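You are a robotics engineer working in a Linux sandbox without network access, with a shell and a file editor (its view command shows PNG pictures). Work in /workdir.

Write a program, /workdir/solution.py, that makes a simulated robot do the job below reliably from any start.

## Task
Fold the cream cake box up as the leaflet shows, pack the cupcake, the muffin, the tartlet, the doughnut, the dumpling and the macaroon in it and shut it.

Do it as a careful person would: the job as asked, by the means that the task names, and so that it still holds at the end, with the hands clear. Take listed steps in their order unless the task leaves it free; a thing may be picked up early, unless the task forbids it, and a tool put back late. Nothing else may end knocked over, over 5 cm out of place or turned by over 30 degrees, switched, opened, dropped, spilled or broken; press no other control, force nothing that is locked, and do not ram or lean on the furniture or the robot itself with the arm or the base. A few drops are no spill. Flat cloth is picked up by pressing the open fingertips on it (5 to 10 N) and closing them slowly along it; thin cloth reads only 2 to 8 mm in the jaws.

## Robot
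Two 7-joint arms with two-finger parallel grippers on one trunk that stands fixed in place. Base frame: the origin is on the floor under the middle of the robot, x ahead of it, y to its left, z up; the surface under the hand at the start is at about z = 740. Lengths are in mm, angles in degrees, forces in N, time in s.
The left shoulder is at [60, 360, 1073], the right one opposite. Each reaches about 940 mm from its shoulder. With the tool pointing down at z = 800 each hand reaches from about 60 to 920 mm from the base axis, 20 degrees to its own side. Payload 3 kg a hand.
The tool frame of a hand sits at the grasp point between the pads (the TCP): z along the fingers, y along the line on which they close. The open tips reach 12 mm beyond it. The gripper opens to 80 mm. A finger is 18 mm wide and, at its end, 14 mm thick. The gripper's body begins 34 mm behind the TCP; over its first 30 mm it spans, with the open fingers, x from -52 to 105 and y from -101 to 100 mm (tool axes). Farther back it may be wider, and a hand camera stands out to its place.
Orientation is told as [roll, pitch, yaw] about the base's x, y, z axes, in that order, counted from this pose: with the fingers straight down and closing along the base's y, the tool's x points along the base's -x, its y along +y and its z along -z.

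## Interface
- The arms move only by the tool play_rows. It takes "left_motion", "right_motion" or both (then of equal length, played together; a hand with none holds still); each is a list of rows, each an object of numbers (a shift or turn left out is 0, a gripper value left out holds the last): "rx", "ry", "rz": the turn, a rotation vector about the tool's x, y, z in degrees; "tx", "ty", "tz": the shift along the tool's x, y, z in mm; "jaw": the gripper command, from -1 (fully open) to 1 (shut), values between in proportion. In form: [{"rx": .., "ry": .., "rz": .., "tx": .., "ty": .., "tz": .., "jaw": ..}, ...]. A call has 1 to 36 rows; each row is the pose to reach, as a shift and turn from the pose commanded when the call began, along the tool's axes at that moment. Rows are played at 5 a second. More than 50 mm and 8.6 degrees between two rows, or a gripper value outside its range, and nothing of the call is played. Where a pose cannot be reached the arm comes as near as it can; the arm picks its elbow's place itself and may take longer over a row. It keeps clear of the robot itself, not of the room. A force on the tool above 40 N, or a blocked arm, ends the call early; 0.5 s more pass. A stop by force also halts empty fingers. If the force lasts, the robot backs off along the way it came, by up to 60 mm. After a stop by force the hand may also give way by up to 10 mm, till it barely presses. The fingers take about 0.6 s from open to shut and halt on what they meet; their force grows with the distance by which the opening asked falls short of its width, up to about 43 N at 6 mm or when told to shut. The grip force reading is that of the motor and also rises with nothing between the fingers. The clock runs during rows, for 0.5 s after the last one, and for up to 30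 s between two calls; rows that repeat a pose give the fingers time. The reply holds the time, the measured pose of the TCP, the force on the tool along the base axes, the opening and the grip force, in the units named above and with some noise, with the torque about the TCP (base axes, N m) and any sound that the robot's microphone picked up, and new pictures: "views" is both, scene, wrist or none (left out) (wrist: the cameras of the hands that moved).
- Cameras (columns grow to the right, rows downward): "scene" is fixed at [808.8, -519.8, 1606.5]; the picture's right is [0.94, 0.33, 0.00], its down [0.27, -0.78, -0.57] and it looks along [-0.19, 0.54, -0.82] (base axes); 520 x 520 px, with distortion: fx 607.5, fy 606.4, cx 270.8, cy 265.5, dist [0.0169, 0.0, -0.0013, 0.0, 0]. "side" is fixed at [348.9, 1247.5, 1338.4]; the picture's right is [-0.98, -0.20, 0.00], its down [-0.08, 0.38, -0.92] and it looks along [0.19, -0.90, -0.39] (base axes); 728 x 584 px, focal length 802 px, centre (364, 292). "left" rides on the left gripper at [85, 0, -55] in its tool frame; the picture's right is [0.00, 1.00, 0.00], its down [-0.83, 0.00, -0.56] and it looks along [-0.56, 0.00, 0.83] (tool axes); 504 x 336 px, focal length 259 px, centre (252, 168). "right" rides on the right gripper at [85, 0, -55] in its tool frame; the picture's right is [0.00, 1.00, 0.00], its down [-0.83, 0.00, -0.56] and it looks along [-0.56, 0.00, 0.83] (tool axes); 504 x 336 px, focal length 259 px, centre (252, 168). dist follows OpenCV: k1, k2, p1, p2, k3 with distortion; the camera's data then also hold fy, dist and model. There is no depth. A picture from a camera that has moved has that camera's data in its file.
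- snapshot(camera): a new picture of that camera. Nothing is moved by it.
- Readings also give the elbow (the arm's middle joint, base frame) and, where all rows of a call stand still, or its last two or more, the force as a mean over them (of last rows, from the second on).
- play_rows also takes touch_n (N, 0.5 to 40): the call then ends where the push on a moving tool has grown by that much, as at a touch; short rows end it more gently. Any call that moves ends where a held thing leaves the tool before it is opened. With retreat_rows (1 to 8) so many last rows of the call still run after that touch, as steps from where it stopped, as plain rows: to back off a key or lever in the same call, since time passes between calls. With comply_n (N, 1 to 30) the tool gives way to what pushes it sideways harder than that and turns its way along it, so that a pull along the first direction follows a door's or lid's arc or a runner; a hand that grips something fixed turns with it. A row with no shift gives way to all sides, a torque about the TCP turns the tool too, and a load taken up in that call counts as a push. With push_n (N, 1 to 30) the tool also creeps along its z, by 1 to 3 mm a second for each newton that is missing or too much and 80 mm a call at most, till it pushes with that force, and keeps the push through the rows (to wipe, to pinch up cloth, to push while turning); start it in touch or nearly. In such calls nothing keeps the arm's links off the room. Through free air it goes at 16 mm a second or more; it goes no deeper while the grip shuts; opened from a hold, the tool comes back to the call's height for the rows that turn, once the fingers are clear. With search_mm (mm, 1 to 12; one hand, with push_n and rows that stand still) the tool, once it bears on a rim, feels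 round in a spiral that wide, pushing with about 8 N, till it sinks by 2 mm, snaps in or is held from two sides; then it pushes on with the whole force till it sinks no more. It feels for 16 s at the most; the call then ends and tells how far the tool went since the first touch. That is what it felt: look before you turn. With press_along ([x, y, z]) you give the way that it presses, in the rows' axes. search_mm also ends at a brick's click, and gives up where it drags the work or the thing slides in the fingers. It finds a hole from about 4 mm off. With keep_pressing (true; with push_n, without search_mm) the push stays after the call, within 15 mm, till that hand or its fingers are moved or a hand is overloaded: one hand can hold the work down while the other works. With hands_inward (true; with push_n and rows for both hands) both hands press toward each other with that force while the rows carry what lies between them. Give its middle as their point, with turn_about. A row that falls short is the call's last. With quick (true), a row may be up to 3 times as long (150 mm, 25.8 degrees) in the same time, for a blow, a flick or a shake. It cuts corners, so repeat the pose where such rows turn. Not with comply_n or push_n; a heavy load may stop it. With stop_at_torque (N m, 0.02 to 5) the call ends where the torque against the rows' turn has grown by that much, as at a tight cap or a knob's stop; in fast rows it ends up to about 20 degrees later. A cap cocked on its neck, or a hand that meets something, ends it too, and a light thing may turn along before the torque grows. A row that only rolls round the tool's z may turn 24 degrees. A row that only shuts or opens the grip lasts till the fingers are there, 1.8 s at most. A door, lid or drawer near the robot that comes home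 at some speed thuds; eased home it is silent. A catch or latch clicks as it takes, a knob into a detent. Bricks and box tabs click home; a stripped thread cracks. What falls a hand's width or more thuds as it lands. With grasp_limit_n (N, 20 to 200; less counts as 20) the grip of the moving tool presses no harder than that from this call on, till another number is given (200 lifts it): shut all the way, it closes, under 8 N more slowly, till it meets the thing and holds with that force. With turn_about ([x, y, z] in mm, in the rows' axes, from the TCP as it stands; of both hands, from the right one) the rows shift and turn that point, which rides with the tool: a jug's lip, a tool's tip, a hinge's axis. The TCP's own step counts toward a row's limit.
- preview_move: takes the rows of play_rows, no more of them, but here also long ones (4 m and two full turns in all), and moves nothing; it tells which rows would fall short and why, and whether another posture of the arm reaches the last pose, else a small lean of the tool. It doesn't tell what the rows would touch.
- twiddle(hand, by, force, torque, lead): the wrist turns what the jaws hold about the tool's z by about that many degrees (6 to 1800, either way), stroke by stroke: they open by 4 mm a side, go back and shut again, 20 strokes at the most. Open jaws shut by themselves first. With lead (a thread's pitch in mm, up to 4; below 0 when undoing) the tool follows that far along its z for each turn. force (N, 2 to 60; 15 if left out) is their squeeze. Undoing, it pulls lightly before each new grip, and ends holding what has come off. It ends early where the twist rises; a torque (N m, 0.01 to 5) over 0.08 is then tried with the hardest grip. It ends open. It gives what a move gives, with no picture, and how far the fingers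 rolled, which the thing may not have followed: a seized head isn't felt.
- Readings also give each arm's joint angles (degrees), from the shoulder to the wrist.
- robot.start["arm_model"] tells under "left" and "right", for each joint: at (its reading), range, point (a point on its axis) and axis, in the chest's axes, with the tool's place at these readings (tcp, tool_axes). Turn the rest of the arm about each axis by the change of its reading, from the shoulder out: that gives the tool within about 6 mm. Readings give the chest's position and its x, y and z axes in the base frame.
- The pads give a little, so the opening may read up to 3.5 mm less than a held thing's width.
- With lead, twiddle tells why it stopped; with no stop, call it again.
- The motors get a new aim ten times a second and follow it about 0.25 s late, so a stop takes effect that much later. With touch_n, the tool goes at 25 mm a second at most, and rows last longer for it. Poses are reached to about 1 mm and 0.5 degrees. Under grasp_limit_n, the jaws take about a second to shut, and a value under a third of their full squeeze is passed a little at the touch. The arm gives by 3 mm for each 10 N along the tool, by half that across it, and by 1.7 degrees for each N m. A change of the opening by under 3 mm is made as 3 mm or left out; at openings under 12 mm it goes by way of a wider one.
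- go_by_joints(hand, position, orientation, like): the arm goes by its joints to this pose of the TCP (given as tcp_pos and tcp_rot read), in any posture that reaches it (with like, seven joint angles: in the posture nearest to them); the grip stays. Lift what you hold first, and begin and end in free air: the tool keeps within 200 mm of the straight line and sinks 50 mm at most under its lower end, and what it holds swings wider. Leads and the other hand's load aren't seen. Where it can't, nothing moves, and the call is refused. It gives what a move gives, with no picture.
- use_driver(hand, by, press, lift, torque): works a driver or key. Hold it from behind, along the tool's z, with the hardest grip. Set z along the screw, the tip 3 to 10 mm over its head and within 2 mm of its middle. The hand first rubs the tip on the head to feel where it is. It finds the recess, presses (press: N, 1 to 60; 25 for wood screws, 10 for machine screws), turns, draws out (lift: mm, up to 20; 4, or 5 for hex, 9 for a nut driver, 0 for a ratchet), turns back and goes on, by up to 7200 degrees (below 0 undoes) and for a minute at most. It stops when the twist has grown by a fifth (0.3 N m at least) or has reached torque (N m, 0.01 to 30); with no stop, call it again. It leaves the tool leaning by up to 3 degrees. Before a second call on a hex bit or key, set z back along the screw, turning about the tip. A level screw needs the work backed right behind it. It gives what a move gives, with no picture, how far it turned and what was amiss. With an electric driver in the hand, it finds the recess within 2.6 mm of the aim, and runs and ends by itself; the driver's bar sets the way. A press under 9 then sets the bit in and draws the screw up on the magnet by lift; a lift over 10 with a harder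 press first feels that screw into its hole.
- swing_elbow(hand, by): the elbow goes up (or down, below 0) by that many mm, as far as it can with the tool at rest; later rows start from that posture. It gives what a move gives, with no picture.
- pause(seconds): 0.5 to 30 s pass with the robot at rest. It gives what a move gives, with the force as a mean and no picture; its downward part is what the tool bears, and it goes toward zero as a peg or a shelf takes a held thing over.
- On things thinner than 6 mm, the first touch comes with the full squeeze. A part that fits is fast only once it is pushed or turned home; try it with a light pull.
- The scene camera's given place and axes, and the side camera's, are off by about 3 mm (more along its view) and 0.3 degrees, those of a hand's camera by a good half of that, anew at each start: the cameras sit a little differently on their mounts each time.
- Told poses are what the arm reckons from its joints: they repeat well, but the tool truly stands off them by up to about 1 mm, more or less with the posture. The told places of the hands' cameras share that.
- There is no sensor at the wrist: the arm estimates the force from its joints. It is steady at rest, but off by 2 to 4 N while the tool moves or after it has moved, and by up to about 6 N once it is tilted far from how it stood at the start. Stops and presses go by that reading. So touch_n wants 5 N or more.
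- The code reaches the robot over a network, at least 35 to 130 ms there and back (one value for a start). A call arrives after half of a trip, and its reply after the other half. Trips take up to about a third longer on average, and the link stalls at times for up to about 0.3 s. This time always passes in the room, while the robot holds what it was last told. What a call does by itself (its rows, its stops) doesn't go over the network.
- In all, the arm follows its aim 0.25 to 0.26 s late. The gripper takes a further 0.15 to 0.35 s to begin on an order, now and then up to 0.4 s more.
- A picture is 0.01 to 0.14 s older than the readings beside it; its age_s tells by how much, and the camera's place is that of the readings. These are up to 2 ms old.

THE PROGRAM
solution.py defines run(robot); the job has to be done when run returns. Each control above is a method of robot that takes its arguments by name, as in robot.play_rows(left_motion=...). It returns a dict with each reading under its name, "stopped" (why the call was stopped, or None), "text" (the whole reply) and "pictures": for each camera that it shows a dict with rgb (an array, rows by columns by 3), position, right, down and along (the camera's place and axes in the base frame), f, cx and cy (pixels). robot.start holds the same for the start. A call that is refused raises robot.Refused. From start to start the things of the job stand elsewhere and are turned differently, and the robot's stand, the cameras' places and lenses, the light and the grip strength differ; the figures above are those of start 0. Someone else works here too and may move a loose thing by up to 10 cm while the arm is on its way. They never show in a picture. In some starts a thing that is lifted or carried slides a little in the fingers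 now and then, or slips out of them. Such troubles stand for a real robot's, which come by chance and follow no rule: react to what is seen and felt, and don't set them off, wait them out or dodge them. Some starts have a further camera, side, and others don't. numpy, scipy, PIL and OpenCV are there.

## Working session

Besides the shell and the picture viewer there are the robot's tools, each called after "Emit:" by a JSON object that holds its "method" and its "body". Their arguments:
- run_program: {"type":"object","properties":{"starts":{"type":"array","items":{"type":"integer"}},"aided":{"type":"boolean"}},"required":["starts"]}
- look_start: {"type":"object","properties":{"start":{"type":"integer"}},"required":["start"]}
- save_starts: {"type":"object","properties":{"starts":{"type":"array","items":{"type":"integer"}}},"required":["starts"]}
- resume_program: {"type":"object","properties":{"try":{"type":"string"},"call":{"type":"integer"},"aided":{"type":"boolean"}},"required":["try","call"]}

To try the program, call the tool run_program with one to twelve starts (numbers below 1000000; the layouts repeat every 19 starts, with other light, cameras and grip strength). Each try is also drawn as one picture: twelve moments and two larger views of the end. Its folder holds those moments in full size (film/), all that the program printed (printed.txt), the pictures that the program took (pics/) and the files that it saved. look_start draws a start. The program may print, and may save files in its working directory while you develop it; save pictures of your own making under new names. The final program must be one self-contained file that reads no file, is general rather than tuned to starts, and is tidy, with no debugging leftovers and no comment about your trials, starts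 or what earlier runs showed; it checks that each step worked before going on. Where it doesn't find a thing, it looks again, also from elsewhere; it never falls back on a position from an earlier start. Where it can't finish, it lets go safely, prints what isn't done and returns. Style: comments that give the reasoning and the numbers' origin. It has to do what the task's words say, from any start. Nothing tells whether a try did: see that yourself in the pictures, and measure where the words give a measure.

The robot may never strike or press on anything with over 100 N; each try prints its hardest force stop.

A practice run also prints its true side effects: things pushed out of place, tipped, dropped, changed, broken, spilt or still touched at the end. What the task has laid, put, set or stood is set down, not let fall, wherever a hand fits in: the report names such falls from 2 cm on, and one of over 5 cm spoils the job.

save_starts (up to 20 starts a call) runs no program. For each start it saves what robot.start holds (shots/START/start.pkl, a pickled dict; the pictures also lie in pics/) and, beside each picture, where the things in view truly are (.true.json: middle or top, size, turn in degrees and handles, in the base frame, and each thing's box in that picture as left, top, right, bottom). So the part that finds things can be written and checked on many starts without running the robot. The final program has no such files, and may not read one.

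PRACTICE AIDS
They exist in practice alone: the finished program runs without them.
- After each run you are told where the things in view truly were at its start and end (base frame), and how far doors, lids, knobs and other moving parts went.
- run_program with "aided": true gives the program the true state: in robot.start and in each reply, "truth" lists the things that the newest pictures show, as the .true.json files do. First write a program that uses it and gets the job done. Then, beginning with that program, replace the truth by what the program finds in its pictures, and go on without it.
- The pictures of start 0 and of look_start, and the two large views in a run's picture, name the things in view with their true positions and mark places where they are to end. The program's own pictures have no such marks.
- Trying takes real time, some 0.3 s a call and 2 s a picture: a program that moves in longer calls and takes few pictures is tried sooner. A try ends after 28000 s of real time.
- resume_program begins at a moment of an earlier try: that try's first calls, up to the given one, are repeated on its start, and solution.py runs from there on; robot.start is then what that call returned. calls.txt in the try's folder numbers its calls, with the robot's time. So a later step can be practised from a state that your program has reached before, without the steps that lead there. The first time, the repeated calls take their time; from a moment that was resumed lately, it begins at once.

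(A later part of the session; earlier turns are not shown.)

Emit:
{"method": "run_program", "body": {"starts": [1,2,4], "aided": true}}

```text
start 1: the program ran to its end; ended at 86 s after 81 calls; force stops 0; side effects: order box is still touched; picture: runs/059_start1/film.png
truly, at the start (base frame, mm): cream cake box middle [552.0, 118.0, 741.0], turned -9.0 degrees; cupcake middle [383.0, -326.0, 754.0], turned -102.0 degrees; cream cake box inside top [552.0, 120.0, 743.0], turned -9.0 degrees; muffin middle [615.0, -231.0, 755.0], turned 42.0 degrees; tartlet middle [656.0, -146.0, 752.0], turned -150.0 degrees; doughnut middle [534.0, -325.0, 754.0], turned -160.0 degrees; dumpling middle [522.0, -151.0, 755.0], turned 54.0 degrees; macaroon middle [455.0, -370.0, 755.0], turned 89.0 degrees; cream cake box right side middle [671.0, 99.0, 741.0], turned to 0.0 degrees (shut 90.0, open 0.0); cream cake box back wall middle [568.0, 215.0, 741.0], turned to -0.0 degrees (shut 90.0, open 0.0); cream cake box right back ear middle [686.0, 195.0, 741.0], turned to 0.0 degrees (shut 90.0, open 0.0); cream cake box front wall middle [537.0, 21.0, 741.0], turned to -0.0 degrees (shut 90.0, open 0.0); cream cake box right front ear middle [655.0, 0.0, 741.0], turned to -0.0 degrees (shut 90.0, open 0.0); cream cake box wall top middle [533.0, -4.0, 741.0], turned to -0.0 degrees (shut 90.0, open 0.0); cream cake box left side middle [433.0, 137.0, 741.0], turned to 0.0 degrees (shut 90.0, open 0.0); cream cake box inner wall middle [529.0, -28.0, 741.0], turned to 0.0 degrees (shut 90.0, open 0.0)
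truly, at the end (base frame, mm): cream cake box middle [552.0, 120.0, 741.0], turned -9.0 degrees; cupcake middle [383.0, -326.0, 754.0], turned -102.0 degrees; cream cake box inside top [552.0, 122.0, 743.0], turned -9.0 degrees; muffin middle [615.0, -231.0, 755.0], turned 42.0 degrees; tartlet middle [656.0, -146.0, 752.0], turned -150.0 degrees; doughnut middle [534.0, -325.0, 754.0], turned -160.0 degrees; dumpling middle [522.0, -151.0, 755.0], turned 54.0 degrees; macaroon middle [455.0, -370.0, 755.0], turned 89.0 degrees; cream cake box front wall middle [536.0, 23.0, 742.0], turned to 0.3 degrees (shut 90.0, open 0.0); cream cake box right front ear middle [655.0, 2.0, 742.0], turned to -0.0 degrees (shut 90.0, open 0.0); cream cake box right side middle [671.0, 101.0, 742.0], turned to 0.1 degrees (shut 90.0, open 0.0); cream cake box wall top middle [533.0, -2.0, 742.0], turned to -0.4 degrees (shut 90.0, open 0.0); cream cake box inner wall middle [529.0, -26.0, 742.0], turned to -0.1 degrees (shut 90.0, open 0.0); cream cake box lid flap middle [596.0, 397.0, 742.0], turned to 0.8 degrees (shut 90.0, open 0.0); cream cake box back wall middle [567.0, 217.0, 742.0], turned to 0.0 degrees (shut 90.0, open 0.0); cream cake box lid middle [582.0, 309.0, 742.0], turned to -0.0 degrees (shut 90.0, open 0.0)
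truly, parts that move: cream cake box right side turns from 90 (shut) to 0 (open) degrees: 0 at the start, 0 to 0.1 on the way, 0.1 at the end; cream cake box back wall turns from 90 (shut) to 0 (open) degrees: -0 at the start, -0 to 2.3 on the way, 0 at the end; cream cake box right back ear turns from 90 (shut) to 0 (open) degrees: 0 at the start, 0 to 2.2 on the way, 1.3 at the end; cream cake box front wall turns from 90 (shut) to 0 (open) degrees: -0 at the start, -0 to 12.7 on the way, 0.3 at the end; cream cake box right front ear turns from 90 (shut) to 0 (open) degrees: -0 at the start, -0 to -0 on the way, -0 at the end; cream cake box wall top turns from 90 (shut) to 0 (open) degrees: -0 at the start, -0.4 to 10.7 on the way, -0.4 at the end; cream cake box left side turns from 90 (shut) to 0 (open) degrees: 0 at the start, 0 to 55.1 on the way, 23.8 at the end; cream cake box inner wall turns from 90 (shut) to 0 (open) degrees: 0 at the start, -0.1 to 9.5 on the way, -0.1 at the end
   SEE scene {} [[552.0, 118.0, 741.0], -9.0, 0] 10
  PAIR ('left', -90, 0) [52, -1] hold ('right', -30, 35) (80, -18) 2.9 s
== left side z0 0.6 F 2.3 18.6
8.2 9.7 [16.1 -1.3] 741.0 
12.4 15.4 [15.9 -2.4] 741.0 
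21.4 28.4 [15.2  1.7] 741.0 
36.4 55.1 [9.3 4.4] 741.0 
rest 23.8
  TXT ['right hand out of reach, approached as far as the arm can: row 16 (row 16: the arm would meet the other arm; short by 4.0 mm and
a pose was out of reach
  PAIR ('right', 0, 0) [0, -1] hold ('left', 60, 35) (0, 100) 2.6 s
== front wall z0 0.4 F 2.2 12.6
18.7 3.5 [ 9.5 -2.8] 745.0 [2.0, 1.6]
37.0 12.7 [6.6 0.6] 742.0 [10.7, 9.5]
49.4 -0.0 [ 1.2 -0.2] 742.0 [-0.4, -0.1]
61.6 -0.0 [0.5 1.1] 742.0 [-0.4, -0.1]
rest -0.0
  PAIR ('left', 0, 0) [-52, 1] hold ('right', 0, 20) (55, -52) 0.8 s
== back wall z0 0.6 F 0.6 5.0
4.3 0.1 [ 5.6 -1. ] 741.0 [0.6, -0.0]
9.9 0.1 [ 4.2 -2.6] 741.0 [1.4, -0.0]
19.9 0.1 [ 3.2 -1.8] 741.0 [2.9, -0.0]
40.3 0.1 [3.9 0.1] 741.0 [5.8, 0.0]
80.3 0.1 [-0.4 -1.9] 741.0 [-0.0, 0.8]
119.9 0.1 [ 0.5 -0.6] 741.0 [-0.0, 0.8]
rest 0.0
real 131.41773653030396 00:15:08

start 2: the program ran to its end; ended at 83 s after 81 calls; force stops 0; side effects: order box is still touched; picture: runs/059_start2/film.png
truly, at the start (base frame, mm): cream cake box middle [508.0, 101.0, 741.0], turned 3.0 degrees; cupcake middle [413.0, -88.0, 754.0], turned 136.0 degrees; cream cake box inside top [508.0, 102.0, 743.0], turned 3.0 degrees; muffin middle [713.0, -21.0, 755.0], turned 141.0 degrees; tartlet middle [433.0, -195.0, 752.0], turned -25.0 degrees; doughnut middle [570.0, -135.0, 754.0], turned 98.0 degrees; dumpling middle [720.0, 69.0, 755.0], turned 6.0 degrees; macaroon middle [654.0, -188.0, 755.0], turned 100.0 degrees; cream cake box back wall middle [503.0, 199.0, 741.0], turned to -0.0 degrees (shut 90.0, open 0.0); cream cake box right back ear middle [624.0, 204.0, 741.0], turned to 0.0 degrees (shut 90.0, open 0.0); cream cake box lid middle [499.0, 292.0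, 741.0], turned to 0.0 degrees (shut 90.0, open 0.0); cream cake box right side middle [629.0, 107.0, 741.0], turned to 0.0 degrees (shut 90.0, open 0.0); cream cake box left back ear middle [383.0, 192.0, 741.0], turned to 0.0 degrees (shut 90.0, open 0.0); cream cake box left side middle [388.0, 95.0, 741.0], turned to 0.0 degrees (shut 90.0, open 0.0); cream cake box right lid wing middle [609.0, 300.0, 741.0], turned to 0.0 degrees (shut 90.0, open 0.0); cream cake box front wall middle [513.0, 2.0, 741.0], turned to -0.0 degrees (shut 90.0, open 0.0)
truly, at the end (base frame, mm): cream cake box middle [510.0, 102.0, 741.0], turned 1.0 degrees; cupcake middle [413.0, -88.0, 754.0], turned 136.0 degrees; cream cake box inside top [510.0, 104.0, 743.0], turned 1.0 degrees; muffin middle [713.0, -21.0, 755.0], turned 141.0 degrees; tartlet middle [433.0, -195.0, 752.0], turned -25.0 degrees; doughnut middle [570.0, -135.0, 754.0], turned 98.0 degrees; dumpling middle [720.0, 69.0, 755.0], turned 6.0 degrees; macaroon middle [654.0, -188.0, 755.0], turned 100.0 degrees; cream cake box front wall middle [512.0, 4.0, 742.0], turned to 0.0 degrees (shut 90.0, open 0.0); cream cake box right front ear middle [631.0, 3.0, 749.0], turned to 0.0 degrees (shut 90.0, open 0.0); cream cake box right side middle [629.0, 104.0, 749.0], turned to 21.0 degrees (shut 90.0, open 0.0); cream cake box wall top middle [512.0, -21.0, 742.0], turned to -0.0 degrees (shut 90.0, open 0.0); cream cake box inner wall middle [513.0, -46.0, 742.0], turned to -0.0 degrees (shut 90.0, open 0.0); cream cake box lid flap middle [506.0, 382.0, 742.0], turned to 0.5 degrees (shut 90.0, open 0.0); cream cake box lid middle [507.0, 293.0, 742.0], turned to -0.0 degrees (shut 90.0, open 0.0); cream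 cake box back wall middle [509.0, 200.0, 742.0], turned to 0.0 degrees (shut 90.0, open 0.0)
truly, parts that move: cream cake box back wall turns from 90 (shut) to 0 (open) degrees: -0 at the start, -0 to 0.2 on the way, 0 at the end; cream cake box right back ear turns from 90 (shut) to 0 (open) degrees: 0 at the start, 0 to 0.1 on the way, 0.1 at the end; cream cake box lid turns from 90 (shut) to 0 (open) degrees: 0 at the start, 0 to 5.9 on the way, -0 at the end; cream cake box right side turns from 90 (shut) to 0 (open) degrees: 0 at the start, 0 to 30.2 on the way, 21 at the end; cream cake box left back ear turns from 90 (shut) to 0 (open) degrees: 0 at the start, 0 to 0.2 on the way, 0.2 at the end; cream cake box left side turns from 90 (shut) to 0 (open) degrees: 0 at the start, 0 to 14.4 on the way, 0.2 at the end; cream cake box right lid wing turns from 90 (shut) to 0 (open) degrees: 0 at the start, 0 to 0 on the way, 0 at the end; cream cake box front wall turns from 90 (shut) to 0 (open) degrees: -0 at the start, -0 to -0 on the way, 0 at the end
   SEE scene {} [[508.0, 101.0, 741.0], 3.0, 0] 10
  PAIR ('left', -90, 0) [-52, -1] hold ('right', 120, -17) (80, -18) 3.0 s
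== left side z0 0.7 F -0.7 14.6
8.5 10.1 [ 9.2 -3.4] 742.0 
12.5 14.4 [ 9.2 -3.6] 742.0 
22.6 0.2 [ 0.2 -1.6] 741.0 
34.1 0.2 [ 0.6 -1.6] 741.0 
rest 0.2
  PAIR ('right', 90, 0) [52, -1] hold ('left', -30, -17) (-80, 100) 2.4 s
== right side z0 0.6 F -0.5 13.5
7.7 9.2 [15.3 -0.6] 742.0 
12.6 15.8 [15.8 -0.3] 742.0 
22.3 30.2 [13.9  2.7] 742.0 
30.7 21.0 [0.1 0.1] 742.0 
rest 21.0
  TXT ['left hand out of reach, approached as far as the arm can: row 5 (row 5: the arm would meet the other arm; short by 4.0 mm and 4.
a pose was out of reach
  PAIR ('left', 0, 0) [-52, 1] hold ('right', 90, 0) (55, -52) 1.1 s
== back wall z0 1.0 F 0.9 7.1
5.7 -0.0 [ 6.7 -0.7] 741.0 [0.9, -0.0]
11.7 -0.0 [ 5.5 -1. ] 741.0 [1.7, -0.0]
21.0 -0.0 [ 4.8 -0.8] 741.0 [3.2, -0.0]
40.9 -0.0 [ 3.2 -1.7] 741.0 [5.9, 0.1]
81.4 -0.0 [-0.3 -1.4] 741.0 [-0.0, 0.5]
120.9 -0.0 [ 0.2 -0.8] 741.0 [-0.0, 0.5]
rest 0.0
real 133.7551872730255 00:15:08

start 4: the program ran to its end; ended at 97 s after 95 calls; force stops 1, the hardest at 40 N; side effects: none; picture: runs/059_start4/film.png
truly, at the start (base frame, mm): cream cake box middle [584.0, 150.0, 741.0], turned 0.0 degrees; cupcake middle [466.0, -120.0, 754.0], turned 124.0 degrees; cream cake box inside top [584.0, 152.0, 743.0], turned 0.0 degrees; muffin middle [565.0, -83.0, 755.0], turned 15.0 degrees; tartlet middle [477.0, -211.0, 752.0], turned -88.0 degrees; doughnut middle [648.0, -83.0, 754.0], turned 21.0 degrees; dumpling middle [593.0, -291.0, 755.0], turned -113.0 degrees; macaroon middle [612.0, -189.0, 755.0], turned -29.0 degrees; cream cake box left side middle [463.0, 151.0, 741.0], turned to 0.0 degrees (shut 90.0, open 0.0); cream cake box back wall middle [584.0, 249.0, 741.0], turned to -0.0 degrees (shut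 90.0, open 0.0); cream cake box left back ear middle [464.0, 249.0, 741.0], turned to 0.0 degrees (shut 90.0, open 0.0); cream cake box front wall middle [583.0, 52.0, 741.0], turned to -0.0 degrees (shut 90.0, open 0.0); cream cake box left front ear middle [463.0, 51.0, 741.0], turned to -0.0 degrees (shut 90.0, open 0.0); cream cake box wall top middle [583.0, 27.0, 741.0], turned to -0.0 degrees (shut 90.0, open 0.0); cream cake box right side middle [704.0, 150.0, 741.0], turned to 0.0 degrees (shut 90.0, open 0.0); cream cake box inner wall middle [583.0, 3.0, 741.0], turned to 0.0 degrees (shut 90.0, open 0.0)
truly, at the end (base frame, mm): cream cake box middle [590.0, 151.0, 742.0], turned -2.0 degrees; cupcake middle [466.0, -120.0, 754.0], turned 124.0 degrees; cream cake box inside top [590.0, 152.0, 743.0], turned -2.0 degrees; muffin middle [565.0, -83.0, 755.0], turned 15.0 degrees; tartlet middle [477.0, -211.0, 752.0], turned -88.0 degrees; doughnut middle [648.0, -83.0, 754.0], turned 21.0 degrees; dumpling middle [593.0, -291.0, 755.0], turned -113.0 degrees; macaroon middle [612.0, -189.0, 755.0], turned -29.0 degrees; cream cake box left front ear middle [467.0, 55.0, 749.0], turned to -0.0 degrees (shut 90.0, open 0.0); cream cake box front wall middle [586.0, 52.0, 742.0], turned to 0.4 degrees (shut 90.0, open 0.0); cream cake box left side middle [471.0, 155.0, 749.0], turned to 19.7 degrees (shut 90.0, open 0.0); cream cake box wall top middle [585.0, 28.0, 742.0], turned to -0.4 degrees (shut 90.0, open 0.0); cream cake box lid flap middle [601.0, 430.0, 742.0], turned to 1.1 degrees (shut 90.0, open 0.0); cream cake box lid middle [598.0, 342.0, 741.0], turned to 0.0 degrees (shut 90.0, open 0.0); cream cake box left lid wing middle [487.0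, 349.0, 742.0], turned to 0.0 degrees (shut 90.0, open 0.0); cream cake box inner wall middle [584.0, 3.0, 742.0], turned to -0.2 degrees (shut 90.0, open 0.0)
truly, parts that move: cream cake box left side turns from 90 (shut) to 0 (open) degrees: 0 at the start, 0 to 46.7 on the way, 19.7 at the end; cream cake box back wall turns from 90 (shut) to 0 (open) degrees: -0 at the start, -0 to 0.9 on the way, 0.3 at the end; cream cake box left back ear turns from 90 (shut) to 0 (open) degrees: 0 at the start, 0 to 0.2 on the way, 0.2 at the end; cream cake box front wall turns from 90 (shut) to 0 (open) degrees: -0 at the start, -0.6 to 13.8 on the way, 0.4 at the end; cream cake box left front ear turns from 90 (shut) to 0 (open) degrees: -0 at the start, -0 to -0 on the way, -0 at the end; cream cake box wall top turns from 90 (shut) to 0 (open) degrees: -0 at the start, -0.5 to 12.3 on the way, -0.4 at the end; cream cake box right side turns from 90 (shut) to 0 (open) degrees: 0 at the start, 0 to 27.4 on the way, 14.6 at the end; cream cake box inner wall turns from 90 (shut) to 0 (open) degrees: 0 at the start, -0.2 to 11 on the way, -0.2 at the end
   SEE scene {} [[584.0, 150.0, 741.0], 0.0, 0] 10
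  PAIR ('left', -90, 0) [-18, -1] hold ('right', 120, -17) (80, -52) 2.9 s
== left side z0 1.1 F 2.2 17.0
8.7 10.5 [17.3 -0.3] 742.0 
13.3 16.7 [15.3 -0.5] 742.0 
22.4 29.7 [16.7  4.2] 741.0 
  TXT ['left hand out of reach, approached as far as the arm can: row 4 (row 4: the arm would meet the other arm; short by 5.0 mm and 0.
a pose was out of reach
  PAIR ('right', 90, 0) [-52, -1] hold ('left', -60, -17) (-80, 18) 1.8 s
== right side z0 0.7 F 0.5 15.4
7.9 9.4 [13.7 -1.9] 741.0 
12.0 15.4 [14.2 -3. ] 741.0 
20.6 27.4 [14.9 -0.2] 741.0 
30.7 14.6 [-0.1 -0.7] 741.0 
rest 14.6
  PAIR ('right', 180, 0) [0, 1] hold ('left', -90, -17) (0, 138) 2.2 s
== front wall z0 1.0 F 2.3 12.6
20.5 7.2 [10.5 -2.1] 741.0 [5.9, 5.1]
39.1 13.8 [10.   0.2] 741.0 [12.3, 11.0]
50.9 -0.6 [ 3.5 -2.3] 742.0 [-0.5, -0.2]
62.9 -0.6 [ 2.2 -1.8] 742.0 [-0.5, -0.2]
rest -0.6
  PAIR ('left', -180, 0) [52, -1] hold ('right', 180, 0) (-55, -52) 1.0 s
== back wall z0 1.4 F 0.1 5.3
6.8 0.3 [ 4.5 -0.9] 741.0 [1.0, 0.0]
12.0 0.3 [4.8 0.7] 741.0 [1.8, 0.0]
22.0 0.3 [4.8 0.6] 741.0 [3.3, 0.0]
41.7 0.3 [3.6 0. ] 741.0 [6.3, 0.0]
81.6 0.3 [1.9 0. ] 741.0 [11.8, 1.5]
  TXT ['stopped in row 2 (right hand): the force on the tool passed its limit at 40 N (the readings are from after the stop); the comman
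stopped in row 2 (right hand): the force on the tool passed its limit at 40 N (the readings are from after the stop); the commanded pose is now the measured one
real 154.0771234035492 00:15:07
```

```bash
cd /workdir && ls && wc -l src/* dev/*.py
```

```text
dev
pics
runs
shots
solution.py
src
start0
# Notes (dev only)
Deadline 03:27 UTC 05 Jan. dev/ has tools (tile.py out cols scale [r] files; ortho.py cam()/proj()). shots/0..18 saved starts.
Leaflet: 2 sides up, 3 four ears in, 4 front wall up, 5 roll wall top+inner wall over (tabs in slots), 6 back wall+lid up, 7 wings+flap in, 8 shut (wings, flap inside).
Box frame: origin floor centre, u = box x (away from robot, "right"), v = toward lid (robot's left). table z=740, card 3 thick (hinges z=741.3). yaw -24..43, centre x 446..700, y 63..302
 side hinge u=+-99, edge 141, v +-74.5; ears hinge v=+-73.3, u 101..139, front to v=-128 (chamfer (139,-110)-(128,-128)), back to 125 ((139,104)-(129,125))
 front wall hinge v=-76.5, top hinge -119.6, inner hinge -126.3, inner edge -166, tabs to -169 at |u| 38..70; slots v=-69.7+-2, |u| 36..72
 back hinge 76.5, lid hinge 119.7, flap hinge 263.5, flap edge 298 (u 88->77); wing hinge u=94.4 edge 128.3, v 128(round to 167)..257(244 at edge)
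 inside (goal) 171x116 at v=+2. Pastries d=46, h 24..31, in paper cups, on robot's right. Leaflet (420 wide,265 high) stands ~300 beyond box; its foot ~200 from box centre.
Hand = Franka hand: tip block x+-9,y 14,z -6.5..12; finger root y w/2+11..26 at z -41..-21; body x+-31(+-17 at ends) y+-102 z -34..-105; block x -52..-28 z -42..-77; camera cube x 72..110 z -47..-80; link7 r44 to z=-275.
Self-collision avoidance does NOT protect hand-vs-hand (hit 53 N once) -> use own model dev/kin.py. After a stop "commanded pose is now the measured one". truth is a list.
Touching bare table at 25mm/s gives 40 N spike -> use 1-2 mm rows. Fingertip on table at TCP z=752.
Top view (dev/top.py): leaflet can be 45 mm from right side; pastries 10 mm from front tabs or beside right side (start 2); table edge 0-120 mm from left side.
When a row falls short (self-collision margin ~42 mm in my sphere model) commanded pose becomes the reached one.
Exp: closed finger x-face pushing edge 8N + lift => slips (only 3 deg). Blank creeps under one-point hold.
Right arm reach (vertical tool) ~800 from its shoulder (60,-360): often can't reach far/back part of box -> prefer ONE-hand methods.
   50 src/a_head.py
   87 src/b_box.py
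  197 src/c_arm.py
  148 src/e_plan.py
  223 src/f_fold.py
   10 dev/crop.py
   39 dev/dry.py
   13 dev/e1.py
   17 dev/e2.py
   31 dev/e3.py
   28 dev/e4.py
   23 dev/e5.py
    7 dev/e6.py
   14 dev/e7.py
   34 dev/exp.py
   50 dev/harness.py
   67 dev/kin.py
   95 dev/lib0.py
   11 dev/mk.py
   16 dev/mont.py
   28 dev/ortho.py
   17 dev/t.py
   16 dev/tile.py
   14 dev/top.py
    9 dev/x1.py
   35 dev/x10.py
   15 dev/x2.py
    5 dev/x3.py
   30 dev/x4.py
   23 dev/x5.py
   30 dev/x6.py
   18 dev/x7.py
    5 dev/x8.py
   40 dev/x9.py
 1445 total
```

```bash
cd /workdir && cat src/a_head.py src/b_box.py src/c_arm.py
```

```text
"""Fold the cake box, pack the six pastries and shut the lid."""
import heapq
from collections import namedtuple
from functools import lru_cache
from itertools import islice, permutations, product

import cv2
import numpy as np
from scipy.spatial.transform import Rotation

HANDS = ('left', 'right')
OTHER = {'left': 'right', 'right': 'left'}
UP = np.array([0.0, 0.0, 1.0])
DOWNWARD = np.diag([-1.0, 1.0, -1.0])      # the tool's axes at roll, pitch and yaw 0
TABLE = 740.0

Pose = namedtuple('Pose', 'p R w')         # TCP, tool axes as columns, opening of the jaws


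class Setback(Exception):
    """A step has gone wrong; it can be tried again after a fresh look."""


def unit(v):
    v = np.asarray(v, float)
    return v / max(np.linalg.norm(v), 1e-12)


def cos_sin(degrees):
    return np.cos(np.radians(degrees)), np.sin(np.radians(degrees))


def bearing(v):
    return np.degrees(np.arctan2(v[1], v[0]))


def wrap(degrees):
    return (degrees + 180) % 360 - 180


def turn(axis, degrees):
    x, y, z = unit(axis)
    c, s = cos_sin(degrees)
    K = np.array([[0, -z, y], [z, 0, -x], [-y, x, 0]])
    return np.eye(3) + s * K + (1 - c) * K @ K


def shifted(pose, by):
    return pose._replace(p=pose.p + by)


# ---------------------------------------------------------------------------- the box
# Box frame: the origin is on the table under the middle of the floor, v points to the lid,
# u to the right side (away from the robot), z up. The cut is measured off the flat blank.
CARD = 2.8
Panel = namedtuple('Panel', 'parent hinge out length outline')


def make_panels():
    panels = {}

    def add(name, parent, hinge, out, length, outline):
        panels[name] = Panel(parent, np.r_[hinge, CARD / 2], np.r_[out, 0.0], length, np.array(outline, float))

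    def across(half):
        return half + [(-u, v) for u, v in reversed(half)]

    add('floor', None, (0, 0), (0, 1), 0, across([(99, -76.5), (99, 76.5)]))
    add('front wall', 'floor', (0, -76.5), (0, -1), 43.1, across([(99, -119.6), (99, -76.5)]))
    add('wall top', 'front wall', (0, -119.6), (0, -1), 6.7, across([(96, -126.3), (96, -119.6)]))
    add('inner wall', 'wall top', (0, -126.3), (0, -1), 39.7, across([(93, -166), (93, -126.3)]))
    add('back wall', 'floor', (0, 76.5), (0, 1), 43.2, across([(99, 76.5), (99, 119.7)]))
    add('lid', 'back wall', (0, 119.7), (0, 1), 143.8, across([(94.4, 119.7), (94.4, 263.5)]))
    add('lid flap', 'lid', (0, 263.5), (0, 1), 34.5, across([(88, 263.5), (77, 298)]))
    for side, s in (('left', -1), ('right', 1)):
        def mirror(outline):
            return [(s * u, v) for u, v in outline][::s]
        add(side + ' side', 'floor', (s * 99, 0), (s, 0), 42,
            mirror([(99, -74.5), (141, -74.5), (141, 74.5), (99, 74.5)]))
        add(side + ' front ear', side + ' side', (s * 120, -73.3), (0, -1), 54.7,
            mirror([(101, -73.3), (101, -128), (128, -128), (139, -110), (139, -73.3)]))
        add(side + ' back ear', side + ' side', (s * 120, 73.3), (0, 1), 51.7,
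            mirror([(101, 73.3), (139, 73.3), (139, 104), (129, 125), (101, 125)]))
        add(side + ' lid wing', 'lid', (s * 94.4, 205), (s, 0), 33.9,
            mirror([(94.4, 128), (108, 132), (121, 146), (128.3, 167), (128.3, 244), (94.4, 257)]))
    return panels


PANELS = make_panels()


def along_outline(outline, spacing):
    """Points at about that spacing round a closed outline."""
    return np.vstack([np.linspace(a, b, int(np.linalg.norm(b - a) / spacing) + 1, endpoint=False)
                      for a, b in zip(outline, np.roll(outline, -1, 0))])


class Box:
    """Where the box lies and how far each crease is folded."""

    def __init__(self, x, y, yaw, angles=None):
        self.origin = np.array([x, y, TABLE])
        self.yaw = yaw
        self.axes = turn(UP, yaw)
        self.angles = dict(angles or dict.fromkeys(PANELS, 0.0))

    def bent(self, angles):
        return Box(*self.origin[:2], self.yaw, {**self.angles, **angles})

    def point(self, u, v, z=0.0):
        return self.origin + self.axes @ [u, v, z]

    def local(self, p):
        return (p - self.origin) @ self.axes

    def frame(self, name):
        """Turn and shift that take a panel from the flat blank to the base frame."""
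        panel = PANELS[name]
        if panel.parent is None:
            return self.axes, self.origin
        R, t = self.frame(panel.parent)
        fold = turn([panel.out[1], -panel.out[0], 0], self.angles[name])
        return R @ fold, t + R @ (panel.hinge - fold @ panel.hinge)

    def crease(self, name):
        """A crease's middle, the way in which its panel points when flat, and the way in which it folds."""
        panel = PANELS[name]
        R, t = self.frame(panel.parent)
        return R @ panel.hinge + t, R @ panel.out, R[:, 2]

    def place(self, name, flat, z=CARD / 2):
        R, t = self.frame(name)
        return np.c_[flat, np.full(len(flat), z)] @ R.T + t

    def rim(self, spacing=10):
        return np.vstack([self.place(name, along_outline(panel.outline, spacing)) for name, panel in PANELS.items()])


# ---------------------------------------------------------------------------- hands and arms
TIP = 12.0             # the fingertips' end along the tool's z
HALF_FINGER = 8.75     # half a finger's width
FINGER = 14.0          # a fingertip's thickness
# The hand as boxes (x, y and z from-to in tool axes): body, plug, camera with its arm, wrist.
BODY = [(-31, 31, -45, 45, -105, -34), (-26, 26, -80, 80, -105, -34), (-20, 20, -102, 102, -110, -34),
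        (-52, -28, -22, 22, -77, -42), (72, 110, -16, 16, -80, -47), (30, 75, -7, 7, -95, -65),
        (-44, 44, -44, 44, -230, -105), (-45, 0, 40, 80, -150, -105), (-12, 12, -84, -44, -126, -105)]
# The whole arm as spheres: on the hand (x, y, z, radius), on the forearm, which bulges to one
# side (back from the wrist, sideways, radius), and two at the elbow.
HAND_BALLS = np.array([(0, y, -72, 42) for y in (-72, -25, 25, 72)] + [(90, 0, -63, 28), (0, -45, -10, 28), (0, 45, -10, 28)]
                      + [(0, 0, z, 47) for z in (-140, -175, -210, -245)])
FOREARM_BALLS = np.array([(0, -9, 52), (0, 35, 52), (0, 82, 50), (50, 95, 34), (95, 88, 32), (140, 80, 32),
                          (180, 50, 44), (220, 0, 56), (275, 0, 56), (330, 0, 56)])
RADII = np.r_[HAND_BALLS[:, 3], FOREARM_BALLS[:, 2], 62, 62]


def hand_boxes(opening, fingers=True):
    """Middles and half sizes of the boxes that make up a hand."""
    boxes = list(BODY)
    for a, b, top, end in ((0, FINGER, -7, TIP), (5, 22, -21, -7), (11, 26, -41, -21)) if fingers else ():
        a, b = a + opening / 2, b + opening / 2
        boxes += [(-9, 9, a, b, top, end), (-9, 9, -b, -a, top, end)]
    boxes = np.array(boxes, float).reshape(-1, 3, 2)
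    return boxes.mean(2), np.diff(boxes)[..., 0] / 2


@lru_cache(None)
def hand_skin(opening):
    points = []
    for middle, half in zip(*hand_boxes(opening)):
        grid = np.stack(np.meshgrid(*[np.linspace(-1, 1, int(h / 9) + 2) for h in half]), -1).reshape(-1, 3)
        points.append(middle + grid[(abs(grid) == 1).any(1)] * half)
    return np.vstack(points)


def hand_points(pose):
    return hand_skin(round(pose.w)) @ pose.R.T + pose.p


def hand_gap(pose, points, fingers=True):
    """Least distance from a hand to some points; 60 stands for anything more."""
    local = (points - pose.p) @ pose.R
    local = local[(abs(local - [30, 0, -110]) < [142, 162, 182]).all(1)]
    if not len(local):
        return 60.0
    middle, half = hand_boxes(pose.w, fingers)
    d = abs(local[:, None] - middle) - half
    return min(60.0, (np.linalg.norm(np.maximum(d, 0), axis=2) + np.minimum(d.max(2), 0)).min())


def lean_and_yaw(R):
    """An orientation as a yaw followed by a lean (a level rotation vector)."""
    axis = np.array([R[1, 2], -R[0, 2], 0])
    lean = unit(axis) * np.arctan2(np.linalg.norm(axis), -R[2, 2])
    return lean, bearing(-(Rotation.from_rotvec(-lean).as_matrix() @ R)[:, 0])


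class Arm:
    """One arm's kinematics after robot.start['arm_model'], for many poses at once."""

    def __init__(self, start, hand):
        model = start['arm_model'][hand]
        axes, origin = np.array(start['chest axes']).T, np.array(start['chest position'])
        self.at, self.range = np.radians(model['at']), np.radians(model['range'])
        self.points = np.array(model['point']) @ axes.T + origin
        self.axes = np.array([unit(axes @ a) for a in model['axis']])
        self.tool = Pose(axes @ model['tcp'] + origin, axes @ np.array(model['tool_axes']).T, 80)
        self.shoulder = self.points[0]

    def forward(self, q):
        R, t = np.tile(np.eye(3), (len(q), 1, 1)), np.zeros((len(q), 3))
        points, axes = [], []
        for i, (point, axis) in enumerate(zip(self.points, self.axes)):
            points.append(R @ point + t)
            axes.append(R @ axis)
            R = R @ Rotation.from_rotvec(np.outer(q[:, i] - self.at[i], axis)).as_matrix()
            t = points[-1] - R @ point
        return R @ self.tool.p + t, R @ self.tool.R, np.stack(points, 1), np.stack(axes, 1)

    def easy_yaw(self, p):
        """The yaw at which the last joint stands in the middle of its range."""
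        return bearing(p - self.shoulder) + np.sign(self.axes[6, 2]) * np.degrees(self.range[6].mean())

    def twist(self, pose):
        return wrap(lean_and_yaw(pose.R)[1] - self.easy_yaw(pose.p))

    def yaw(self, pose):
        """A pose's yaw, counted the way round that the last joint can go."""
        return self.easy_yaw(pose.p) + self.twist(pose)

    def carried(self, pose, p):
        """The pose taken to another place without turning the last joint."""
        return Pose(p, turn(UP, bearing(p - self.shoulder) - bearing(pose.p - self.shoulder)) @ pose.R, pose.w)

    def solve(self, poses, joints):
        """For each pose: whether it is in reach with 4 degrees to spare, and the arm's spheres there."""
        p, R = np.array([pose.p for pose in poses]), np.array([pose.R for pose in poses])
        q = np.tile(np.radians(joints), (len(p), 1))
        tcp, tool, _, _ = self.forward(q[:1])
        now = Pose(tcp[0], tool[0], 0)
        swing = np.radians(bearing((p - self.shoulder).T) - bearing(now.p - self.shoulder))
        q[:, 0] += np.sign(self.axes[0, 2]) * swing
        q[:, 6] += np.sign(self.axes[6, 2]) * (np.radians(np.array([self.yaw(x) for x in poses]) - self.yaw(now)) - swing)
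        low, high = (self.range + np.radians([4, -4])).T
        low[3] = np.radians(36)            # the arm is stretched out at 27 degrees
        for _ in range(30):
            tcp, tool, points, axes = self.forward(q)
            error = np.c_[(p - tcp) / 300, Rotation.from_matrix(R @ tool.transpose(0, 2, 1)).as_rotvec()]
            size = np.linalg.norm(error, axis=1)
            J = np.concatenate([np.cross(axes, tcp[:, None] - points) / 300, axes], 2)
            error *= np.minimum(1, 0.3 / (size + 1e-9))[:, None]
            step = J @ np.linalg.solve(J.transpose(0, 2, 1) @ J + 2e-3 * np.eye(6), error[..., None])
            q = np.clip(q + step[..., 0], low, high)
        wrist, elbow = points[:, 5], points[:, 3]
        back = axes[:, 4] * np.sign((axes[:, 4] * (elbow - wrist)).sum(1))[:, None]
        spheres = ([tcp + tool @ ball[:3] for ball in HAND_BALLS]
                   + [wrist + a * back - b * axes[:, 5] for a, b, _ in FOREARM_BALLS]
                   + [elbow + k * axes[:, 3] for k in (-50, 50)])
        return size < 0.003, np.stack(spheres, 1)

    def give(self, p, force):
        """How far past its true place the tool must be aimed to exert this force (mm per N, as felt)."""
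        R = turn(UP, bearing(p - self.shoulder))
        return R @ np.array([[0.3, 0, 0.17], [0, 0.55, 0], [0.17, 0, 0.5]]) @ R.T @ force


def arm_gap(a, b):
    """Least distance between two arms' spheres; leading axes are kept."""
    d = np.linalg.norm(a[..., :, None, :] - b[..., None, :, :], axis=-1)
    d[..., :9, :9] = np.inf                # hand against hand is left to the finer boxes
    return (d - RADII[:, None] - RADII).min((-1, -2))


class Motion:
    """Plays poses given in the base frame and keeps track of what is commanded."""

    def __init__(self, robot):
        self.robot = robot
        self.reply = robot.start
        self.arms = {hand: Arm(robot.start, hand) for hand in HANDS}
        self.aim = {hand: self.pose(hand) for hand in HANDS}

    def pose(self, hand):
        R = Rotation.from_euler('xyz', self.reply[hand + '_tcp_rot'], degrees=True).as_matrix() @ DOWNWARD
        return Pose(np.array(self.reply[hand + '_tcp_pos'], float), R, self.reply[hand + '_grip_width'])

    def force(self, hand):
        return np.array(self.reply[hand + '_wrist_force'], float)

    def solve(self, hand, poses):
        return self.arms[hand].solve(poses, self.reply[hand + '_joint angles'])

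    def rows(self, hand, way, step=45, start=None):
        """Cuts a way into rows of at most `step` mm and 7 degrees."""
        arm, rows, a = self.arms[hand], [], start or self.aim[hand]
        for b in way:
            leans = np.array([lean_and_yaw(x.R)[0] for x in (a, b)])
            yaws = np.array([arm.yaw(a), arm.yaw(b)])
            angle = np.hypot(np.degrees(np.linalg.norm(leans[1] - leans[0])), yaws[1] - yaws[0])
            n = int(np.ceil(max(np.linalg.norm(b.p - a.p) / step, angle / 7, 1) - 1e-6))
            for k in np.arange(1, n + 1) / n:
                mix = np.array([1 - k, k])
                R = Rotation.from_rotvec(mix @ leans).as_matrix() @ turn(UP, mix @ yaws) @ DOWNWARD
                rows.append(Pose(a.p + k * (b.p - a.p), R, b.w))
            a = b
        return rows

    def play(self, ways, step=45, **options):
        """Takes one hand or both along their ways. A stop, or a row that falls short, is a setback."""
        rows = {hand: self.rows(hand, way, step) for hand, way in ways.items()}
        count = max(map(len, rows.values()))
        rows = {hand: poses + [poses[-1]] * (count - len(poses)) for hand, poses in rows.items()}
        for first in range(0, count, 36):
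            motion = {}
            for hand, poses in rows.items():
                base, motion[hand + '_motion'] = self.aim[hand], []
                for pose in poses[first:first + 36]:
                    values = np.r_[(pose.p - base.p) @ base.R,
                                   Rotation.from_matrix(base.R.T @ pose.R).as_rotvec(degrees=True),
                                   np.clip(1 - pose.w / 40, -1, 1)]
                    motion[hand + '_motion'].append(dict(zip(('tx', 'ty', 'tz', 'rx', 'ry', 'rz', 'jaw'), values.tolist())))
                    self.aim[hand] = pose
            self.reply = self.robot.play_rows(**motion, **options)
            trouble = self.reply['stopped'] or ('a pose was out of reach' if 'out of reach' in self.reply['text'] else '')
            if trouble:
                # The robot now holds the poses that it got to; an overload lets both hands go slack.
                for hand in HANDS if 'limit' in trouble else rows:
                    self.aim[hand] = self.pose(hand)._replace(w=self.aim[hand].w)
                raise Setback(trouble)

    def move(self, hand, way, step=45, **options):
        self.play({hand: way}, step, **options)

    def wait(self, seconds):
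        self.reply = self.robot.pause(seconds=seconds)
```

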